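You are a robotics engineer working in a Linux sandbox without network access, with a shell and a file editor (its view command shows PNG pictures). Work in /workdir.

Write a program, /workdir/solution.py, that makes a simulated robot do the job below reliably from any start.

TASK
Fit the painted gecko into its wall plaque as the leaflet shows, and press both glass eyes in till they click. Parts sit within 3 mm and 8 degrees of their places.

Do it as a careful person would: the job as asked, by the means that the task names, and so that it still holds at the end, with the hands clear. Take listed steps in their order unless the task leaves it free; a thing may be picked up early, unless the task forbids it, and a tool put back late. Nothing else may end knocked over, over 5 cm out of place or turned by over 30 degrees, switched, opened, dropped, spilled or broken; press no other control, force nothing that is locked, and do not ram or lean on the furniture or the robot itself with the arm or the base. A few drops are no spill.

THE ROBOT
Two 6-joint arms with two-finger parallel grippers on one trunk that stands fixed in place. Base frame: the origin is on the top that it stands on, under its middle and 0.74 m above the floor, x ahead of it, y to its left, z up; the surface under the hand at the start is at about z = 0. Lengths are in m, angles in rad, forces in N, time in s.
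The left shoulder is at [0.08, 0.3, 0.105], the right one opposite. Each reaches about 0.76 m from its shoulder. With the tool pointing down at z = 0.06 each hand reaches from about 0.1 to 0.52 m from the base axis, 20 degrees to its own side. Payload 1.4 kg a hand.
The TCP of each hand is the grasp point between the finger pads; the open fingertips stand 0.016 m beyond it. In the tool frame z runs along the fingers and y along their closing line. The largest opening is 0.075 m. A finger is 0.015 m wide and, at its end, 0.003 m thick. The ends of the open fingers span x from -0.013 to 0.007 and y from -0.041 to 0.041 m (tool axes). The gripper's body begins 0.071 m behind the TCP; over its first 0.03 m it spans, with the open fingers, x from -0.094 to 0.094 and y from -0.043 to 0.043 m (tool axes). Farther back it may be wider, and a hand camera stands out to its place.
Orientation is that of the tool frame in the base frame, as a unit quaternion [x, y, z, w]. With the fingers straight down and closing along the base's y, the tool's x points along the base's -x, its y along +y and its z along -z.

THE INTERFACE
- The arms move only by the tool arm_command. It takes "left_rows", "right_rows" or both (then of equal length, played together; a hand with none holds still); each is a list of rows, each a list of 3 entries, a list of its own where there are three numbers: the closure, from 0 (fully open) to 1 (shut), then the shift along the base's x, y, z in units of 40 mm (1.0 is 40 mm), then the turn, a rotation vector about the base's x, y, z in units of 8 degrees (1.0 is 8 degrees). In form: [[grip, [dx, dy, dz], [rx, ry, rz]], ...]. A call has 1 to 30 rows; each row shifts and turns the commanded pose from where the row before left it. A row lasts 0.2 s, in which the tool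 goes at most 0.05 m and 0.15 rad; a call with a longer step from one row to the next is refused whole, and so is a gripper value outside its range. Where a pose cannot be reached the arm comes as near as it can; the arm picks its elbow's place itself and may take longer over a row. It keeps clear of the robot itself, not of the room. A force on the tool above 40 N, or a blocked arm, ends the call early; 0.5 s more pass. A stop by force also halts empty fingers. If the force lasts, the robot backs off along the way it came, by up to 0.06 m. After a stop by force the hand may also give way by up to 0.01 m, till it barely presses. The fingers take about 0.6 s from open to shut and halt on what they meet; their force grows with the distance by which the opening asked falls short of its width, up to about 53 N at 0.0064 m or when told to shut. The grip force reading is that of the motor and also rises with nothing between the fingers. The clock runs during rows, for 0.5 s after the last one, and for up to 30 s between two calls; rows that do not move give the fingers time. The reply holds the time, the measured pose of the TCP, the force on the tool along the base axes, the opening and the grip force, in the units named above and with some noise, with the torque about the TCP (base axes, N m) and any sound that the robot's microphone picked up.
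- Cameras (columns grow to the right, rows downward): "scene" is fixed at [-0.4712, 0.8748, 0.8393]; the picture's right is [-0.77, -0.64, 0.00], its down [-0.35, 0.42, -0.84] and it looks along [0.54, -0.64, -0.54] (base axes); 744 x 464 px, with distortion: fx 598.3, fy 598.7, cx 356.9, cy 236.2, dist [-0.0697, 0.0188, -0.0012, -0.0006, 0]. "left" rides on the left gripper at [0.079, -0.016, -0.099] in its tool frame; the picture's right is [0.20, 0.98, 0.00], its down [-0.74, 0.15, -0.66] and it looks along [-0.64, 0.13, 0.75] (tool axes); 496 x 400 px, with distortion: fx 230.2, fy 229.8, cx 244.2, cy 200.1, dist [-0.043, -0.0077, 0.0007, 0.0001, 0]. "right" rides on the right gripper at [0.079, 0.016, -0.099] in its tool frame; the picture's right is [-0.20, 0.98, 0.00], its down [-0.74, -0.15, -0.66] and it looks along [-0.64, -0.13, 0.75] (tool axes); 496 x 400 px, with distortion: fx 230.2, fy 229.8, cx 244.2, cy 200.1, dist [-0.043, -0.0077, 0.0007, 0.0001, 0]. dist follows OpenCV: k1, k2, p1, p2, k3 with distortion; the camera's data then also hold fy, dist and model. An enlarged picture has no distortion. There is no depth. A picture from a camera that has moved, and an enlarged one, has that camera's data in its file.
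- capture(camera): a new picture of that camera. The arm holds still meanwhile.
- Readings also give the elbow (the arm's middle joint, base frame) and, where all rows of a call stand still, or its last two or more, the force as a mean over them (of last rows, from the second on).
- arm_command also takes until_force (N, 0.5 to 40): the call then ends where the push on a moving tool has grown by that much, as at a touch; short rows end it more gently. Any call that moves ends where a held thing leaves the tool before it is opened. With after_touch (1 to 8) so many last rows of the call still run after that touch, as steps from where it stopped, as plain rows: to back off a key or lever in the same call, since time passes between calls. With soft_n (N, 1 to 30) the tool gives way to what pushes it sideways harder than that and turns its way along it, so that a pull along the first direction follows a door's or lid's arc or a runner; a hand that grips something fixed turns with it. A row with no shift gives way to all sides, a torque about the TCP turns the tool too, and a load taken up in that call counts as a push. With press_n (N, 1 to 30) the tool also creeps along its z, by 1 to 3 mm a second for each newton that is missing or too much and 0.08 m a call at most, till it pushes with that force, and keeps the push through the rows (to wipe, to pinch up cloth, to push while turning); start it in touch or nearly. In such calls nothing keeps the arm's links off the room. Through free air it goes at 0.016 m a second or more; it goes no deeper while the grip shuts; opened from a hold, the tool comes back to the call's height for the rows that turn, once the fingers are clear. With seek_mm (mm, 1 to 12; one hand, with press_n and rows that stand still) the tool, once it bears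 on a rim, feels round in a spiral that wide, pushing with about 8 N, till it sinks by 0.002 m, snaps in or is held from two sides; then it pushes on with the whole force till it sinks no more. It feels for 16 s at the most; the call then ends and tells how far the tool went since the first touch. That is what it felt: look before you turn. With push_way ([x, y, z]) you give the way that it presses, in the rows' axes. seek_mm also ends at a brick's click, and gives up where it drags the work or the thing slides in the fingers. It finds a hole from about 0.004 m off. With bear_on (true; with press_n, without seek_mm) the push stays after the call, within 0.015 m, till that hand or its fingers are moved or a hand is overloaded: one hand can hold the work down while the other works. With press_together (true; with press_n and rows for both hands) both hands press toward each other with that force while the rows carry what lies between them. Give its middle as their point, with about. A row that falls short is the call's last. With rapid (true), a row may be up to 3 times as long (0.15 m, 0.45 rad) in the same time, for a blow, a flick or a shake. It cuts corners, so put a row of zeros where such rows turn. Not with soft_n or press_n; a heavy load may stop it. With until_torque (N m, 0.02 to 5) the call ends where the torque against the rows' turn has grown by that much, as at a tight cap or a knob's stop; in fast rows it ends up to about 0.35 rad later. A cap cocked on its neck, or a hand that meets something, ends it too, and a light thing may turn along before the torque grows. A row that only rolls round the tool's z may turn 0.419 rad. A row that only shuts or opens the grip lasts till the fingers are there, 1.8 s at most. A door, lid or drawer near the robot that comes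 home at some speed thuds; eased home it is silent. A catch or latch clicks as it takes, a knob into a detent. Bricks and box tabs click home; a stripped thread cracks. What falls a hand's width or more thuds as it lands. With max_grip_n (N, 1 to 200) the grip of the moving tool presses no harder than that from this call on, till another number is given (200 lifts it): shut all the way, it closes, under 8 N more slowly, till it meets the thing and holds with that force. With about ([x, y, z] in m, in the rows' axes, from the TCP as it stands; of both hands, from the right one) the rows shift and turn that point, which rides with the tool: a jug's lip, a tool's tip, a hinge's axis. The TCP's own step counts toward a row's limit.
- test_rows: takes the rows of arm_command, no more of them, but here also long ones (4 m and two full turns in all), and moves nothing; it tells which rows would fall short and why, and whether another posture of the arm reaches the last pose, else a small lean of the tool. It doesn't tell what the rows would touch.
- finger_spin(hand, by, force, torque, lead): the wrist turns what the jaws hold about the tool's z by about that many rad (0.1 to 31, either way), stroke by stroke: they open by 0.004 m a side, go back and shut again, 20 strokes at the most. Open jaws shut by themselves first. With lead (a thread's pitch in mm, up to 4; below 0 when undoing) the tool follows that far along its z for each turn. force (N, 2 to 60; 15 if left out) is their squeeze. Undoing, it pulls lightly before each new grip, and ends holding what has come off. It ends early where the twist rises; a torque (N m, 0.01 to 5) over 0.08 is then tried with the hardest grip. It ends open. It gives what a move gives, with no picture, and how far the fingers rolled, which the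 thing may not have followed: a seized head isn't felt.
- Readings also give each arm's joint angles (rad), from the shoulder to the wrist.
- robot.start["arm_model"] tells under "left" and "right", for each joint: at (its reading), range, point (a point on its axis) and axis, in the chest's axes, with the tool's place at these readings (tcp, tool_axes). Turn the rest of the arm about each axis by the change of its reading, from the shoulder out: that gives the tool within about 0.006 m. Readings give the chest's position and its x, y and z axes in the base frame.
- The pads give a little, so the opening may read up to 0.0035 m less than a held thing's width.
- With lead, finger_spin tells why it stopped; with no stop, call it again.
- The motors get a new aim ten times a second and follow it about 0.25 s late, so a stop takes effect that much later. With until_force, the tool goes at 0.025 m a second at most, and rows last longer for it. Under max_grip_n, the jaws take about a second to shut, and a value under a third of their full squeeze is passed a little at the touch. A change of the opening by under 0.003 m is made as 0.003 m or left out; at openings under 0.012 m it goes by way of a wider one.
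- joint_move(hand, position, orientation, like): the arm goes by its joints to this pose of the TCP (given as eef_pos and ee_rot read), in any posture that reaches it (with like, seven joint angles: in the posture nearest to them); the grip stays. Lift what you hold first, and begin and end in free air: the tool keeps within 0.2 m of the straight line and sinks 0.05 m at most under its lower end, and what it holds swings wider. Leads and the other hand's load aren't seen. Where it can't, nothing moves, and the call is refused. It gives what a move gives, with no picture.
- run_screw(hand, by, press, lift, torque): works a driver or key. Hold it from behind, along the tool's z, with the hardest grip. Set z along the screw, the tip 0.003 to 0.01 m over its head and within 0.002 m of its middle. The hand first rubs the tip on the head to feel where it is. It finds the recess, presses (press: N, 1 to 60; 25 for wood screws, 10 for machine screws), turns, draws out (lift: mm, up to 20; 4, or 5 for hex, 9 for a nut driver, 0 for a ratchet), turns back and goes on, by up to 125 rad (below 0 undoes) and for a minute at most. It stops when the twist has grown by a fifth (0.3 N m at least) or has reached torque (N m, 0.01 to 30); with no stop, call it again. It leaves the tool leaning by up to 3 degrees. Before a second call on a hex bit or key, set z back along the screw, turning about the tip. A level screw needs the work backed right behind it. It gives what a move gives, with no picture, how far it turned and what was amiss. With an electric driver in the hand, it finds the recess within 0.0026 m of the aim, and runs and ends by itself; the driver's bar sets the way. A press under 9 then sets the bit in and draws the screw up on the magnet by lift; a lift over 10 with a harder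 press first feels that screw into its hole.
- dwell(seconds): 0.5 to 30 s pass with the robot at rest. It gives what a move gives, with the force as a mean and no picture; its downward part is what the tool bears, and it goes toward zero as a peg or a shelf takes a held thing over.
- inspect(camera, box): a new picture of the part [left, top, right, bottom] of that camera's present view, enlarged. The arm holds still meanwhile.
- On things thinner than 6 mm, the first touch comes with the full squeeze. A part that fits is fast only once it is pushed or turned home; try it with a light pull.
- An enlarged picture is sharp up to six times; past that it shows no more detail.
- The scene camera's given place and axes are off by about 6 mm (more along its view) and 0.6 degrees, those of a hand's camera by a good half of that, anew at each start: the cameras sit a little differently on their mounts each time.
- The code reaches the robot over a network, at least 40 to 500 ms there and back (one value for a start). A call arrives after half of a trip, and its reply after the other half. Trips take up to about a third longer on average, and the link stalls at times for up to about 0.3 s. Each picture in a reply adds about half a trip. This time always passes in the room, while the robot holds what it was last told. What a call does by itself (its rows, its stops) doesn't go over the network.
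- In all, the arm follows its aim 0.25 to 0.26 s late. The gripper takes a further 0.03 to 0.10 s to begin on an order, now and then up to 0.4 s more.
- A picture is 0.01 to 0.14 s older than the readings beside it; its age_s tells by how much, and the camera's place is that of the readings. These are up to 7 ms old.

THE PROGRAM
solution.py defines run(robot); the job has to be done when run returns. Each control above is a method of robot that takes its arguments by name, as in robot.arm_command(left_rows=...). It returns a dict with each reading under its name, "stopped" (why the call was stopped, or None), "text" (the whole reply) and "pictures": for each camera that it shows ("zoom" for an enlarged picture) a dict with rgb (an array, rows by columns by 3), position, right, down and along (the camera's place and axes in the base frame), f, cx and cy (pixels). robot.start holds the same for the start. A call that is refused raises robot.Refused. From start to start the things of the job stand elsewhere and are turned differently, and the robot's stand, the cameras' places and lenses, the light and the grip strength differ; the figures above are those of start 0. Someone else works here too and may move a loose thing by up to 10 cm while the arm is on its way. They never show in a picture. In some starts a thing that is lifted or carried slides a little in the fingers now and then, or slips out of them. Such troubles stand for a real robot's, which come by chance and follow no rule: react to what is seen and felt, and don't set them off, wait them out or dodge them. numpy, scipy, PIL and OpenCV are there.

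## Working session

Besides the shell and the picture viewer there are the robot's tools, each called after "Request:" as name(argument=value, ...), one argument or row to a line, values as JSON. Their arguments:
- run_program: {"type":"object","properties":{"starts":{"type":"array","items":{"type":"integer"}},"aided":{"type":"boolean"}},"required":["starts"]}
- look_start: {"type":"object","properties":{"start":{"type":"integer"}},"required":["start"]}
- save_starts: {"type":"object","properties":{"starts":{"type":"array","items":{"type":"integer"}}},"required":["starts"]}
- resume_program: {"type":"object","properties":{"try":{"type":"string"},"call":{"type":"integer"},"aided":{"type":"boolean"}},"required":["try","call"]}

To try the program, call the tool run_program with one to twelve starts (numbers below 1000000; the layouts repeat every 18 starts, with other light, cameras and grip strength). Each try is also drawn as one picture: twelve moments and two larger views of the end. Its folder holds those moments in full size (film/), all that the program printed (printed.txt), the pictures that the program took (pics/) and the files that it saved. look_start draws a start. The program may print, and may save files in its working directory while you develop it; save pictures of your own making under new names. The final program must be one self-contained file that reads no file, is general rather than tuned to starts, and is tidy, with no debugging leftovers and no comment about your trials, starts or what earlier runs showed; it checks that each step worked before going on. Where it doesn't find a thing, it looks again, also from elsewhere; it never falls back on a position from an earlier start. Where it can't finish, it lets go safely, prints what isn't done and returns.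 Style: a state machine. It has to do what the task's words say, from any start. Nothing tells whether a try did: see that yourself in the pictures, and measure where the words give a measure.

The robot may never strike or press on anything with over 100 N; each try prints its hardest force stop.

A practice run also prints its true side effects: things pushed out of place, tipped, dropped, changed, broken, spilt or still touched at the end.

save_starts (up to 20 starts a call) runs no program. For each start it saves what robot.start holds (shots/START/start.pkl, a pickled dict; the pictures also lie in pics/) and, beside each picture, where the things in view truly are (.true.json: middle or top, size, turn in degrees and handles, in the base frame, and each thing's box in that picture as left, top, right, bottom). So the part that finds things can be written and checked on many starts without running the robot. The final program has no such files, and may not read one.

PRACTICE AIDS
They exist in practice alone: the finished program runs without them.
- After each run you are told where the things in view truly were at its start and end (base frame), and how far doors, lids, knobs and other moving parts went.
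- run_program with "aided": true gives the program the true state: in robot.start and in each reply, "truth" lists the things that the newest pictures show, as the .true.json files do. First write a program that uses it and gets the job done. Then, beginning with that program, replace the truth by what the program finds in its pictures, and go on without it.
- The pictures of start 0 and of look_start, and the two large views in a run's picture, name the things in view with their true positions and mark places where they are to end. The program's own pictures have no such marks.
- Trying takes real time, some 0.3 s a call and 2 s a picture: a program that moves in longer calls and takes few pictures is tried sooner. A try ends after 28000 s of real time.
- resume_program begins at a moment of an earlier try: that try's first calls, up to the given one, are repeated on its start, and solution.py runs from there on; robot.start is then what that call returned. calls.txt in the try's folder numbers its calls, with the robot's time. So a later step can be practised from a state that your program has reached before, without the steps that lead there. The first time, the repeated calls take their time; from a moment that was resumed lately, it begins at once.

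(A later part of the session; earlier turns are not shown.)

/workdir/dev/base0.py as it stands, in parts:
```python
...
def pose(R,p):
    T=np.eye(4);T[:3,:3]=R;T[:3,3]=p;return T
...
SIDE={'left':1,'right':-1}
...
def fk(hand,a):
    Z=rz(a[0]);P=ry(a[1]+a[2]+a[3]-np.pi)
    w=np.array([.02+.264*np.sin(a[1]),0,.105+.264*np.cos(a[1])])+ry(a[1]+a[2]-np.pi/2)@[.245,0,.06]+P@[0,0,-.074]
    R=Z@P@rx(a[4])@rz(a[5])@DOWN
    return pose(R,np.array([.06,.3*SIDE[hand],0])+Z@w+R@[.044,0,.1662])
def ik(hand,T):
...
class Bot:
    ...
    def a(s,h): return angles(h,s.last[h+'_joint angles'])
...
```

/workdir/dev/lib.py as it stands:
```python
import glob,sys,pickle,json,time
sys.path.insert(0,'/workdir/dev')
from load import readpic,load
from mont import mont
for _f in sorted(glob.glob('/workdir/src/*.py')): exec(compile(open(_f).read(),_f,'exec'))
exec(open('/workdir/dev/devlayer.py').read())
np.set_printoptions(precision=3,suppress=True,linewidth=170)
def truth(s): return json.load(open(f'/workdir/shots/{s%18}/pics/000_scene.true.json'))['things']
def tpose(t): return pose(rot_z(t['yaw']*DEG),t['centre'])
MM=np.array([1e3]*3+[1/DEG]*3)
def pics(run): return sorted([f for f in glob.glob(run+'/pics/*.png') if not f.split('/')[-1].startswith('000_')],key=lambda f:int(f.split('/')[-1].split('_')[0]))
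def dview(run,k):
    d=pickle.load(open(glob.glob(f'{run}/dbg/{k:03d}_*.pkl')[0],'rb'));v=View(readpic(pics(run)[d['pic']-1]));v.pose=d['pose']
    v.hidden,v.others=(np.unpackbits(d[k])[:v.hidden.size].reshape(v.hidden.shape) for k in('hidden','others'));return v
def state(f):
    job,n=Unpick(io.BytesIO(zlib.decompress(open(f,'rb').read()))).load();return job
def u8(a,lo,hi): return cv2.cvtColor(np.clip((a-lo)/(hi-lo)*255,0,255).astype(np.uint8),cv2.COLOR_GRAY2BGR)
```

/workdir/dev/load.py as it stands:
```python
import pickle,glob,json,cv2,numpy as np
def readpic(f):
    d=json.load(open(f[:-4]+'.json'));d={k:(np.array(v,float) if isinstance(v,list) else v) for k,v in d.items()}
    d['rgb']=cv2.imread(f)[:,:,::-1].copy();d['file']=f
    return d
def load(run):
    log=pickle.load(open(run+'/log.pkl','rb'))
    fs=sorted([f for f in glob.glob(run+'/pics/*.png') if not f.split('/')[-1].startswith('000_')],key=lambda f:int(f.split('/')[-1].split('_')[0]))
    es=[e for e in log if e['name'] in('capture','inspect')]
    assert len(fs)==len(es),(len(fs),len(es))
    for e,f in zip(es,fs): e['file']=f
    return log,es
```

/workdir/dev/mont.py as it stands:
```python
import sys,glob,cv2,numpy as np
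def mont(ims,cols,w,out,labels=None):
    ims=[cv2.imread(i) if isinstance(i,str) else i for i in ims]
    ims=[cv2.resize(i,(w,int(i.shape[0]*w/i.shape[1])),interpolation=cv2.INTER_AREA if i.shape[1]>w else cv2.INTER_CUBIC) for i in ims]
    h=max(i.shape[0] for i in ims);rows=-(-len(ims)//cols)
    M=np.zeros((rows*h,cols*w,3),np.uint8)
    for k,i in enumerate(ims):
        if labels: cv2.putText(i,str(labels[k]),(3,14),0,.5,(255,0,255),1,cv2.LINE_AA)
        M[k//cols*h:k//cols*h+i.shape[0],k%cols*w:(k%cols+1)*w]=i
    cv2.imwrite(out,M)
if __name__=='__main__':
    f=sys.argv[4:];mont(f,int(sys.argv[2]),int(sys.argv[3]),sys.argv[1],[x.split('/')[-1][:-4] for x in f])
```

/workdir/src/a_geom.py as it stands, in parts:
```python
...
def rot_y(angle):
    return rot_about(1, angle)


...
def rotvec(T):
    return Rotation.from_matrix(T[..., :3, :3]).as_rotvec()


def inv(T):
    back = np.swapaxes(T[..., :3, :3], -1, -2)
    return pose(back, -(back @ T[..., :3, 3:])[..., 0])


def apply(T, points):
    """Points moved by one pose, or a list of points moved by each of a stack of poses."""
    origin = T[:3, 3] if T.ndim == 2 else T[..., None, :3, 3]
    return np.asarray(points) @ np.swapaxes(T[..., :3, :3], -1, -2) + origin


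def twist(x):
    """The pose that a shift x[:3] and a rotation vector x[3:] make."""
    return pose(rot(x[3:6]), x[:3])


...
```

```bash
cd /workdir; cat > dev/an6.py <<'E'
from lib import *
import base0
res=pickle.load(open('dev/an1.pkl','rb'))
def grav(h,a):
    def U(a):
        z1=.264*np.cos(a[1]);z2=z1+(rot_y(a[1]+a[2]-np.pi/2)@[.245,0,.06])[2];T=base0.fk(h,a)
        return 1.4*z1*.5+1.0*(z1+z2)/2+.6*z2+.9*apply(T,[-.04,0,-.11])[2]
    return np.array([(U(a+1e-4*e)-U(a))/1e-4 for e in np.eye(6)])*9.8
for s in(4,12):
  for h in('left','right'):
    D=[r for r in res if r['s']==s and r['h']==h]
    mounts=[inv(base0.fk(h,r['a']))@r['read'] for r in D];mt=pose(Rotation.from_matrix([m[:3,:3] for m in mounts]).mean().as_matrix(),np.mean([m[:3,3] for m in mounts],0))
    for r in D: r['aa']=base0.ik(h,r['read']@inv(mt));r['g']=grav(h,r['aa'])
    am=np.mean([r['aa'] for r in D],0);gm=np.mean([r['g'] for r in D],0)
    for name in('none','grav','gain','basetilt','gain+tilt'):
        def f(x,det=False):
            out=[]
            for r in D:
                e=x[15:21]*(-(r['g']-gm)*(name=='grav')+(r['aa']-am)*('gain' in name))
                b=pose(position=[.06,.3*base0.SIDE[h],0]);B=b@twist(x[21:27]*('tilt' in name))@inv(b)
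                C=B@base0.fk(h,r['aa']+x[:6]+e)@mt@twist(x[6:12]);P=r['P']@twist([x[12],x[13],0,0,0,x[14]])
                Ct=P@inv(r['M']);tip=inv(mt)[:3,3]
                out.append(np.r_[apply(C,tip)-apply(Ct,tip),rotvec(C@inv(Ct))])
            out=np.array(out)
            if det: return out*MM
            return np.r_[(out/([.0005]*3+[.003]*3)).ravel(),x/([.05]*6+[.003]*3+[.005]*3+[.005,.005,.05]+[.02]*6+[.003]*3+[.01]*3)]
        x=least_squares(f,np.zeros(27),x_scale='jac').x;o=f(x,1)
        print(s,h,name,'rms',np.round(o.std(0),2),np.round(x[15:21]*1e3),np.round(x[21:]*MM,1),np.round(x[6:9]*1e3,1))
E
python3 dev/an6.py
```

```text
4 left none rms [0.37 0.37 0.36 0.11 0.12 0.13] [0. 0. 0. 0. 0. 0.] [0. 0. 0. 0. 0. 0.] [ 0.8 -0.2 -3. ]
4 left grav rms [0.37 0.29 0.26 0.09 0.11 0.13] [-0.  1.  9. 10. -8.  0.] [0. 0. 0. 0. 0. 0.] [ 0.8 -2.3 -0.3]
4 left gain rms [0.36 0.29 0.25 0.1  0.12 0.08] [-1.  6. -4. -6.  2. -1.] [0. 0. 0. 0. 0. 0.] [ 0.8 -1.8 -0.8]
4 left basetilt rms [0.38 0.37 0.3  0.1  0.12 0.13] [-0.  0.  0. -0. -0. -0.] [-2.8  2.2  0.6  0.1 -0.2 -0. ] [ 0.8 -0.6 -2.5]
4 left gain+tilt rms [0.36 0.31 0.19 0.08 0.11 0.08] [-1.  7. -2. -3.  1. -1.] [-2.6  2.  -0.5  0.  -0.2 -0. ] [ 0.8 -1.8 -0.8]
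4 right none rms [0.41 0.54 1.3  0.15 0.13 0.09] [0. 0. 0. 0. 0. 0.] [0. 0. 0. 0. 0. 0.] [-0.2  0.1 -5. ]
4 right grav rms [0.39 0.49 1.24 0.14 0.13 0.09] [-0.  1. 19.  3. -3.  0.] [0. 0. 0. 0. 0. 0.] [-0.1 -1.6 -2.6]
4 right gain rms [0.36 0.5  1.26 0.14 0.13 0.07] [ 2.  9. -4. -8.  2. -1.] [0. 0. 0. 0. 0. 0.] [-0.1 -1.9 -2.3]
4 right basetilt rms [0.34 0.42 0.23 0.15 0.14 0.09] [ 0.  0. -0. -0. -0. -0.] [ 0.7  0.5  1.6 -0.5 -0.8 -0. ] [ 0.  -1.3 -3.4]
4 right gain+tilt rms [0.31 0.39 0.17 0.15 0.14 0.06] [ 4.  7. -3. -9.  0. -1.] [ 1.1  0.9 -0.2 -0.5 -0.8 -0. ] [ 0.1 -2.4 -2. ]
12 left none rms [0.3  0.46 0.81 0.16 0.12 0.1 ] [0. 0. 0. 0. 0. 0.] [0. 0. 0. 0. 0. 0.] [-1.6  0.7 -1. ]
12 left grav rms [0.27 0.31 0.78 0.14 0.12 0.1 ] [  0.   1.  13.  25. -14.   0.] [0. 0. 0. 0. 0. 0.] [-1.7 -1.   1.1]
12 left gain rms [0.26 0.34 0.78 0.15 0.12 0.08] [-3.  3. -2. -9.  6. -1.] [0. 0. 0. 0. 0. 0.] [-1.6 -0.8  1.2]
12 left basetilt rms [0.33 0.38 0.18 0.05 0.1  0.1 ] [ 0. -0. -0. -0. -0.  0.] [ 1.8 -1.2 -0.  -0.1 -1.   0. ] [-1.7 -0.2 -0. ]
12 left gain+tilt rms [0.31 0.35 0.16 0.05 0.1  0.08] [-2.  3.  0. -2.  1. -1.] [ 1.8 -1.2 -1.  -0.  -0.9  0. ] [-1.7 -0.5  0.4]
12 right none rms [0.65 0.6  1.06 0.45 0.39 0.24] [0. 0. 0. 0. 0. 0.] [0. 0. 0. 0. 0. 0.] [-0.8  1.6  3.2]
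12 right grav rms [0.64 0.56 1.06 0.44 0.39 0.24] [ -0.  -0.  25.   6. -18.  -0.] [0. 0. 0. 0. 0. 0.] [-0.7  1.7  3.1]
12 right gain rms [0.63 0.55 1.07 0.46 0.37 0.2 ] [-9. -3.  1. -7.  0. -1.] [0. 0. 0. 0. 0. 0.] [-0.8  2.6  2.4]
12 right basetilt rms [0.58 0.44 0.21 0.33 0.34 0.23] [ 0.  0. -0. -0. -0. -0.] [ 2.   1.4 -1.6  0.6 -1.9 -0.1] [-0.6  1.5  3.1]
12 right gain+tilt rms [0.58 0.43 0.21 0.34 0.33 0.2 ] [-4. -7. -1. -3. -8. -1.] [ 1.7  1.1  0.1  0.5 -1.8 -0.1] [-0.6  2.3  2.2]
```

```bash
cd /workdir; ls; ls src dev runs; wc -l src/*.py; wc -c src/*.py
```

```text
dev
pics
runs
shots
solution.py
src
start0
v
dev:
G.pkl
an1.pkl
an1.py
an2.py
an3.py
an4.py
an5.py
an6.py
ba.pkl
base0.py
build.py
devlayer.py
ed.py
exp1.py
exp2.py
exp3.py
exp4.py
fing1.py
fing2.py
gen_model.py
grasps.py
kin0.py
lay.py
lib.py
load.py
mk1.py
mk2.py
mk3.py
mk4.py
mk5.py
mk6.py
model.pkl
mont.py
q.py
recess.pkl
t_eye.py
t_mount.py
t_names.py
t_parts.py
t_plan.py
t_table.py
views.pkl
x_self.py
x_stop.py

runs:
002_start1
003_start8
004_start13
004_start2
005_start12
005_start4
006_start13
007_start1
007_start6
008_start1
008_start4
009_start1

src:
a_geom.py
b_shapes.py
c_view.py
d_parts.py
e_table.py
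f_eyes.py
g_hand.py
h_room.py
i_plan.py
j_world.py
k_job.py
  169 src/a_geom.py
  132 src/b_shapes.py
  184 src/c_view.py
  162 src/d_parts.py
  138 src/e_table.py
  102 src/f_eyes.py
  284 src/g_hand.py
   99 src/h_room.py
  159 src/i_plan.py
  217 src/j_world.py
  266 src/k_job.py
 1912 total
 4576 src/a_geom.py
 9747 src/b_shapes.py
 9758 src/c_view.py
 9002 src/d_parts.py
 6741 src/e_table.py
 5073 src/f_eyes.py
13746 src/g_hand.py
 5121 src/h_room.py
 7562 src/i_plan.py
11092 src/j_world.py
10641 src/k_job.py
93059 total
```

```bash
cd /workdir; cat src/a_geom.py; cat src/g_hand.py
```

```text
"""Fit the painted gecko into its wall plaque and press both glass eyes in."""

import itertools
from collections import Counter
from dataclasses import dataclass
from enum import Enum, auto
from functools import cached_property

import cv2
import numpy as np
from scipy import ndimage
from scipy.optimize import least_squares
from scipy.spatial import KDTree
from scipy.spatial.transform import Rotation


# --------------------------------------------------------------------------------------
# Poses are 4 x 4 matrices, or stacks of them
# --------------------------------------------------------------------------------------

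UP = np.array([0.0, 0.0, 1.0])
DOWN = np.diag([-1.0, 1.0, -1.0])  # the tool's axes with the fingers straight down
DEG = np.pi / 180


def pose(rotation=np.eye(3), position=(0, 0, 0)):
    stack = np.broadcast_shapes(np.shape(rotation)[:-2], np.shape(position)[:-1])
    result = np.zeros(stack + (4, 4))
    result[..., :3, :3], result[..., :3, 3], result[..., 3, 3] = rotation, position, 1
    return result


def rot(vector):
    return cv2.Rodrigues(np.asarray(vector, float))[0]


def rot_about(axis, angle):
    i, j = (axis + 1) % 3, (axis + 2) % 3
    result = np.zeros(np.shape(angle) + (3, 3))
    result[..., axis, axis] = 1
    result[..., i, i] = result[..., j, j] = np.cos(angle)
    result[..., j, i], result[..., i, j] = np.sin(angle), -np.sin(angle)
    return result


def rot_x(angle):
    return rot_about(0, angle)


def rot_y(angle):
    return rot_about(1, angle)


def rot_z(angle):
    return rot_about(2, angle)


def rotvec(T):
    return Rotation.from_matrix(T[..., :3, :3]).as_rotvec()


def inv(T):
    back = np.swapaxes(T[..., :3, :3], -1, -2)
    return pose(back, -(back @ T[..., :3, 3:])[..., 0])


def apply(T, points):
    """Points moved by one pose, or a list of points moved by each of a stack of poses."""
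    origin = T[:3, 3] if T.ndim == 2 else T[..., None, :3, 3]
    return np.asarray(points) @ np.swapaxes(T[..., :3, :3], -1, -2) + origin


def twist(x):
    """The pose that a shift x[:3] and a rotation vector x[3:] make."""
    return pose(rot(x[3:6]), x[:3])


def untwist(T):
    return np.r_[T[:3, 3], rotvec(T)]


def shifted(T, shift):
    return pose(T[..., :3, :3], T[..., :3, 3] + shift)


def raised(T, height):
    return shifted(T, height * UP)


def flat_pose(x, y, z, yaw):
    return pose(rot_z(yaw), (x, y, z))


def levelled(T):
    return pose(rot_z(yaw_of(T)), T[:3, 3])


def yaw_of(T):
    return np.arctan2(T[..., 1, 0] - T[..., 0, 1], T[..., 0, 0] + T[..., 1, 1])


def tilt_of(T):
    return np.arccos(np.clip(T[..., 2, 2], -1, 1))


def apart(A, B):
    """The distance and the angle between two poses."""
    return norm(A[:3, 3] - B[:3, 3]), norm(rotvec(inv(A) @ B))


def norm(vectors):
    return np.linalg.norm(vectors, axis=-1)


def unit(vectors):
    return vectors / (norm(vectors)[..., None] + 1e-12)


def swing(start, end):
    """The smallest rotation that turns one unit vector onto another."""
    axis = np.cross(start, end)
    return rot(unit(axis) * np.arctan2(norm(axis), np.dot(start, end)))


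def at_height(points, z):
    return np.c_[points, np.full(len(points), z)]


def grid(*axes):
    return np.array(list(itertools.product(*axes)), float)


CUBE = grid(*[(-1, 1)] * 3)


def circle(count):
    angles = np.arange(count) * 2 * np.pi / count
    return np.c_[np.cos(angles), np.sin(angles)]


def rectangle(length, width):
    return np.array([[1, 1], [-1, 1], [-1, -1], [1, -1]]) * (length / 2, width / 2)


def along_outline(polygon, spacing):
    """Evenly spread points on a counter-clockwise polygon, and their outward normals."""
    sides = np.roll(polygon, -1, 0) - polygon
    ends = np.cumsum(norm(sides))
    stations = np.arange(spacing / 2, ends[-1], spacing)
    side = np.searchsorted(ends, stations)
    tangents = unit(sides[side])
    points = polygon[side] + sides[side] - tangents * (ends[side] - stations)[:, None]
    return points, np.c_[tangents[:, 1], -tangents[:, 0]]


def depth_inside(polygon, points):
    """How far points lie inside a polygon; below zero outside."""
    contour = polygon.astype(np.float32)
    return np.array([cv2.pointPolygonTest(contour, (float(x), float(y)), True) for x, y in points])


def filled(polygon, spacing):
    """A grid of points that covers a polygon."""
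    points = grid(*map(np.arange, polygon.min(0), polygon.max(0), (spacing, spacing)))
    return points[depth_inside(polygon, points) >= 0]


def yaws(count):
    return pose(rot_z(np.arange(count) * 2 * np.pi / count))


# --------------------------------------------------------------------------------------
# A hand: its arm's geometry, its camera and its moves
# --------------------------------------------------------------------------------------

# The joints: base yaw, shoulder, elbow, wrist pitch, wrist yaw, roll
JOINT_LOW = np.array([-2.4, -1.53, 0.04, -1.535, -1.53, -2.059])
JOINT_HIGH = np.array([2.4, 2.05, 3.05, 1.535, 1.53, 2.059])
SHOULDER = (0.02, 0.105)  # out from the base's axis, and up
UPPER_ARM, FOREARM, CRANK, WRIST = 0.264, np.hypot(0.245, 0.06), np.arctan2(0.06, 0.245), 0.074
WRIST_TO_TCP = np.array([0.044, 0, 0.1662])
MOUNTS = {"left": twist([0.079, -0.0165, -0.0995, -0.5994, -0.4884, 1.304]),
          "right": twist([0.079, 0.0164, -0.0994, -0.5146, -0.6327, 1.6905])}
WIDEST = 0.075

# A finger's cross-sections from tip to root, in the tool's frame with y from its pad
FINGER = millimetres("""
    7,0,16 7,2.8,16 -6.6,2.8,14.8 -6.6,0,14.8
    7,0,-10.7 7,7.6,-10.7 -23,4,-10.7 -23,0,-10.7
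    7,0,-58 7,28,-58 -55,24,-58 -55,0,-58""").reshape(3, 4, 3)
FINGERTIP = np.array([0, 0, 0.0154])
HOUSING = np.r_[grid(np.linspace(-0.094, 0.01, 6), np.linspace(-0.043, 0.043, 5), (-0.073, -0.1)),
                grid((0.066, 0.092), (-0.03, 0, 0.03), (-0.087, -0.112)),
                at_height(0.055 * circle(12) - (0.044, 0), -0.14),
                at_height(0.06 * circle(12) - (0.044, 0), -0.2)]


def fingers_at(points, opening):
    """A finger's points for both fingers at an opening."""
    return [(points + (0, opening / 2, 0)) * (1, side, 1) for side in (1, -1)]


def finger_points(opening):
    tip, knee, root = FINGER
    sections = [tip + share * (knee - tip) for share in (0, 0.15, 0.3, 0.6)]
    sections += [knee + share * (root - knee) for share in (0, 0.3, 0.6, 1)]
    rows = [np.linspace(section[:2], section[:1:-1], 5) for section in sections]
    return np.vstack(fingers_at(np.reshape(rows, (-1, 3)), opening))


class Link:
    """The robot, with its latest readings."""

    def __init__(self, robot):
        self.robot, self.readings = robot, robot.start

    def act(self, control, **arguments):
        self.readings = getattr(self.robot, control)(**arguments)
        return self.readings

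    def picture(self, camera, box=None):
        if box is None:
            return View(self.robot.capture(camera=camera)["pictures"][camera])
        return View(self.robot.inspect(camera=camera, box=box)["pictures"]["zoom"])

    def close_up(self, camera, lens, points, margin):
        """An enlarged picture round points in the camera's frame, or None if they are outside."""
        pixels = lens.pixels(points)
        if not (points[:, 2] > 0.02).all() or not ((pixels > 0) & (pixels < lens.size)).all(1).any():
            return None
        low, high = pixels.min(0), pixels.max(0)
        span = high - low + 2 * margin * lens.focal[0] / points[:, 2].mean()
        half = lens.size / 2 * np.clip((span / lens.size).max(), 1 / 6, 0.9)
        middle = np.clip((low + high) / 2, half, lens.size - half)
        return self.picture(camera, [int(value) for value in np.r_[middle - half, middle + half]])


class Scene:
    """The fixed camera."""

    accuracy = 0.006

    def __init__(self, link, hands):
        self.link, self.hands = link, hands
        self.lens = View(link.readings["pictures"]["scene"])
        self.pose = self.lens.pose

    def look(self, points=None, margin=0.02):
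        """A picture with the arms masked; enlarged round points in the base frame, if given."""
        back = inv(self.pose)
        view = None if points is None else self.link.close_up("scene", self.lens, apply(back, points), margin)
        view = view or self.link.picture("scene")
        view.pose, view.camera = self.pose, self
        for hand in self.hands:
            joints, tool = hand.chain(hand.joints())
            for ends in itertools.pairwise([hand.base] + joints):
                view.fill_hull(view.hidden, apply(back, np.vstack([end + 0.035 * CUBE for end in ends])))
            view.fill_hull(view.hidden, apply(back @ tool, np.r_[HOUSING, finger_points(WIDEST)]))
        return view


class Hand:
    """Poses here are true ones: the readings with the errors found in the joints taken out."""

    accuracy = 0.001

    def __init__(self, link, name):
        self.link, self.name = link, name
        self.side = 1 if name == "left" else -1
        self.base = np.array([0.06, 0.3 * self.side, 0])
        self.parking = pose(rot_z(1.3 * self.side) @ rot_y(-0.3) @ DOWN, (0.14, 0.62 * self.side, 0.15))
        self.lens = View(link.readings["pictures"][name])
        self.mount = MOUNTS[name]
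        self.errors = np.zeros(12)  # of the six joints, then a shift and turn of the tool
        self.aim = self.reading()
        self.adrift = False  # whether a stop or a press has left the aim in doubt
        self.opening = WIDEST
        self.held, self.hold = None, None  # a thing, and its pose in the tool's frame

    # Geometry

    def chain(self, joints):
        """The shoulder, elbow and wrist, and the tool's pose, for joint angles."""
        yaw, shoulder, elbow, pitch, wrist_yaw, roll = np.moveaxis(joints, -1, 0)
        swivel, pitch = rot_z(yaw), shoulder + elbow + pitch - np.pi
        points = [self.base + swivel @ (SHOULDER[0], 0, SHOULDER[1])]
        for length, angle in ((UPPER_ARM, shoulder), (FOREARM, shoulder + elbow - CRANK), (-WRIST, pitch)):
            points.append(points[-1] + swivel @ rot_y(angle) @ (length * UP))
        axes = swivel @ rot_y(pitch) @ rot_x(wrist_yaw) @ rot_z(roll) @ DOWN
        return points, pose(axes, points[-1] + axes @ WRIST_TO_TCP)

    def solve(self, T):
        """The joint angles for tool poses; NaN where they are out of reach."""
        x, y, z = np.moveaxis(apply(T, -WRIST_TO_TCP[None])[..., 0, :] - self.base, -1, 0)
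        yaw = np.arctan2(y, x)
        axes = rot_z(-yaw) @ T[..., :3, :3] @ DOWN
        pitch = np.arctan2(axes[..., 0, 2], axes[..., 2, 2])
        out = np.hypot(x, y) - SHOULDER[0] + WRIST * np.sin(pitch)
        up = z - SHOULDER[1] + WRIST * np.cos(pitch)
        cosine = (out ** 2 + up ** 2 - UPPER_ARM ** 2 - FOREARM ** 2) / (2 * UPPER_ARM * FOREARM)
        bend = np.arccos(np.where(abs(cosine) <= 1, cosine, np.nan))
        shoulder = np.arctan2(out, up) - np.arctan2(FOREARM * np.sin(bend), UPPER_ARM + FOREARM * cosine)
        return np.stack([yaw, shoulder, bend + CRANK, pitch + np.pi - shoulder - bend - CRANK,
                         -np.arcsin(np.clip(axes[..., 1, 2], -1, 1)),
                         np.arctan2(axes[..., 1, 0], axes[..., 1, 1])], -1)

    def true_pose(self, joints, errors=None):
        errors = self.errors if errors is None else errors
        return self.chain(joints + errors[:6])[1] @ twist(errors[6:])

    def joints_for(self, T):
        return self.solve(T @ inv(twist(self.errors[6:]))) - self.errors[:6]

    def leeway(self, T):
        """How far the joints stay from their limits and from a stretched arm at poses."""
        joints = self.joints_for(T)
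        room = np.minimum(joints - JOINT_LOW, JOINT_HIGH - joints).min(-1)
        return np.nan_to_num(np.minimum(room, (joints[..., 2] - CRANK - 0.2) / 2), nan=-1)

    # Readings

    def read(self, name):
        return self.link.readings[f"{self.name}_{name}"]

    def reading(self):
        """The tool's pose as the motors tell it."""
        q, side = self.read("joint angles"), self.side
        joints = np.array([-side * q[0], q[1], q[3], q[4], side * (q[5] - np.pi / 2), side * q[6]])
        return pose(self.chain(joints)[1][:3, :3], self.read("eef_pos"))

    def joints(self):
        return self.solve(self.reading())

    def tool(self):
        return self.true_pose(self.joints())

    def width(self):
        return self.read("width")

    # The camera

    def look(self, points=None, margin=0.02):
        """A picture with the gripper masked; enlarged round points in the base frame, if given."""
        camera = self.tool() @ self.mount
        view = None
        if points is not None:
            view = self.link.close_up(self.name, self.lens, apply(inv(camera), points), margin)
        view = view or self.link.picture(self.name)
        view.pose, view.camera, view.joints = camera, self, self.joints()
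        tool = inv(self.mount)
        for finger in fingers_at(FINGER, self.width()):
            for piece in (finger[:2], finger[1:]):
                view.fill_hull(view.hidden, apply(tool, piece.reshape(-1, 3)))
        view.fill_hull(view.hidden, apply(tool, grid((-0.09, 0.012), (-0.062, 0.062), (-0.06, -0.11))))
        size = 2 * int(0.006 * view.focal[0] + 0.5) + 1
        view.hidden = cv2.dilate(view.hidden, np.ones((size, size), np.uint8))
        return view

    def find_mount(self):
        """Measure where the camera sits from the outlines of the open fingers."""
        outline = millimetres("-19,0,-6 -6.6,0,14.8 7,0,16 7,2.8,16 6.8,7.6,-10.7 6.7,12,-21")
        inward = np.array([(0, 1, 0), (0, 1, 0), (0, 0, -1), (0, -1, 0), (0, -1, 0)])
        shares = np.linspace(0.1, 0.9, 10)[:, None, None]
        points = np.vstack(fingers_at((outline[:-1] + shares * np.diff(outline, axis=0)).reshape(-1, 3), WIDEST))
        tangents, normals = (np.vstack(fingers_at(np.tile(vectors, (10, 1)), 0))
                             for vectors in (unit(np.diff(outline, axis=0)), inward))
        guess = inv(MOUNTS[self.name])
        view = self.link.close_up(self.name, self.lens, apply(guess, points), 0.012)
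        dark = -np.clip(blur(view.rgb.max(2), 0.6), 50, 170)
        edges = Edges(points, tangents, normals, dark, 20, 1.0)
        poses = slid_poses(guess, 0.012, 0.001, axes=np.eye(3))
        probes = np.r_[points + 0.001 * normals, points - 0.003 * normals]
        start = poses[score_poses(view, blur(dark, 3), poses, probes, np.repeat([1, -1], len(points))).argmax()]
        fit = fit_edges(view, lambda M: [edges], start, (0.004, 0.003, 0.002, 0.001, 0.001), guess,
                        (0.005,) * 3 + (0.002,) * 3)
        if fit.share > 0.6:
            self.mount = inv(fit.M)
        return fit.share > 0.6

    # Moves

    def send(self, aims, **options):
        """Command poses as the motors read them, one a row. False if the arm was held up."""
        closure = float(np.clip(1 - self.opening / WIDEST, 0, 1))
        for first in range(0, len(aims), 30):
            rows = []
            for aim in aims[first:first + 30]:
                rows.append([closure, ((aim - self.aim)[:3, 3] / 0.04).tolist(),
                             (rotvec(aim @ inv(self.aim)) / (8 * DEG)).tolist()])
                self.aim = aim
            reply = self.link.act("arm_command", **{f"{self.name}_rows": rows}, **options)
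            held_up = reply["stopped"] or "out of reach" in reply["text"]
            if held_up or "press_n" in options:
                self.aim, self.adrift = self.reading(), True
            if held_up:
                note("held up", self.name, reply["stopped"], [k for k in reply if "reach" in k])  # DEV
                return False
        return True

    def line(self, aim, step):
        """The rows of a straight move from the present aim."""
        distance, angle = apart(self.aim, aim)
        shares = np.linspace(0, 1, int(max(distance / step, angle / min(8 * step, 0.12))) + 2)[1:]
        turn, shift = rotvec(aim @ inv(self.aim)), (aim - self.aim)[:3, 3]
        return [pose(rot(share * turn) @ self.aim[:3, :3], self.aim[:3, 3] + share * shift) for share in shares]

    def aim_for(self, T):
        return self.chain(self.joints_for(T))[1]

    def move(self, T, step=0.012, **options):
        """Go straight to a pose."""
        aim = self.aim_for(T)
        return np.isfinite(aim).all() and self.send(self.line(aim, step) + [aim], **options)

    def nudge(self, shift, turn=(0, 0, 0), step=0.012, **options):
        """Shift and turn the aim from where it is."""
        aim = pose(rot(turn) @ self.aim[:3, :3], self.aim[:3, 3] + shift)
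        return self.send(self.line(aim, step) + [aim], **options)

    def settle(self, T, tolerance=0.001, tries=5):
        """Work off the joints' lag at a pose; give the distance that is left."""
        for attempt in range(tries + 1):
            tool = self.tool()
            error = T[:3, 3] - tool[:3, 3]
            lag = norm((self.aim - self.reading())[:3, 3])
            if norm(error) < tolerance or attempt == tries or lag > 0.009:
                return norm(error)
            self.nudge(0.8 * error, 0.5 * rotvec(T @ inv(tool)))

    def rise(self, height=0.045):
        """Go straight up, or as far as the arm can."""
        for share in (1, 0.7, 0.4):
            if self.leeway(raised(self.tool(), share * height)) > 0.01:
                self.nudge(share * height * UP)
                break
        if self.adrift:
            self.aim, self.adrift = self.reading(), False

    def sweep(self, corners):
        """Move the joints evenly through a list of joint angles, resting at each."""
        aims = []
        for start, end in itertools.pairwise([self.solve(self.aim)] + list(corners)):
            path = self.chain(np.linspace(start, end, 400))[1]
            moved = norm(np.diff(path[:, :3, 3], axis=0)) / 0.035
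            turned = norm(rotvec(path[1:] @ inv(path[:-1]))) / 0.135
            rows = np.cumsum(np.maximum(moved, turned))
            marks = np.linspace(0, rows[-1], int(rows[-1]) + 2)[1:-1]
            aims += list(path[np.searchsorted(rows, marks)]) + [path[-1]] * 2
        return self.send(aims)

    def open_to(self, opening, **options):
        self.opening = min(opening, WIDEST)
        self.send([self.aim] * 2, **options)
```

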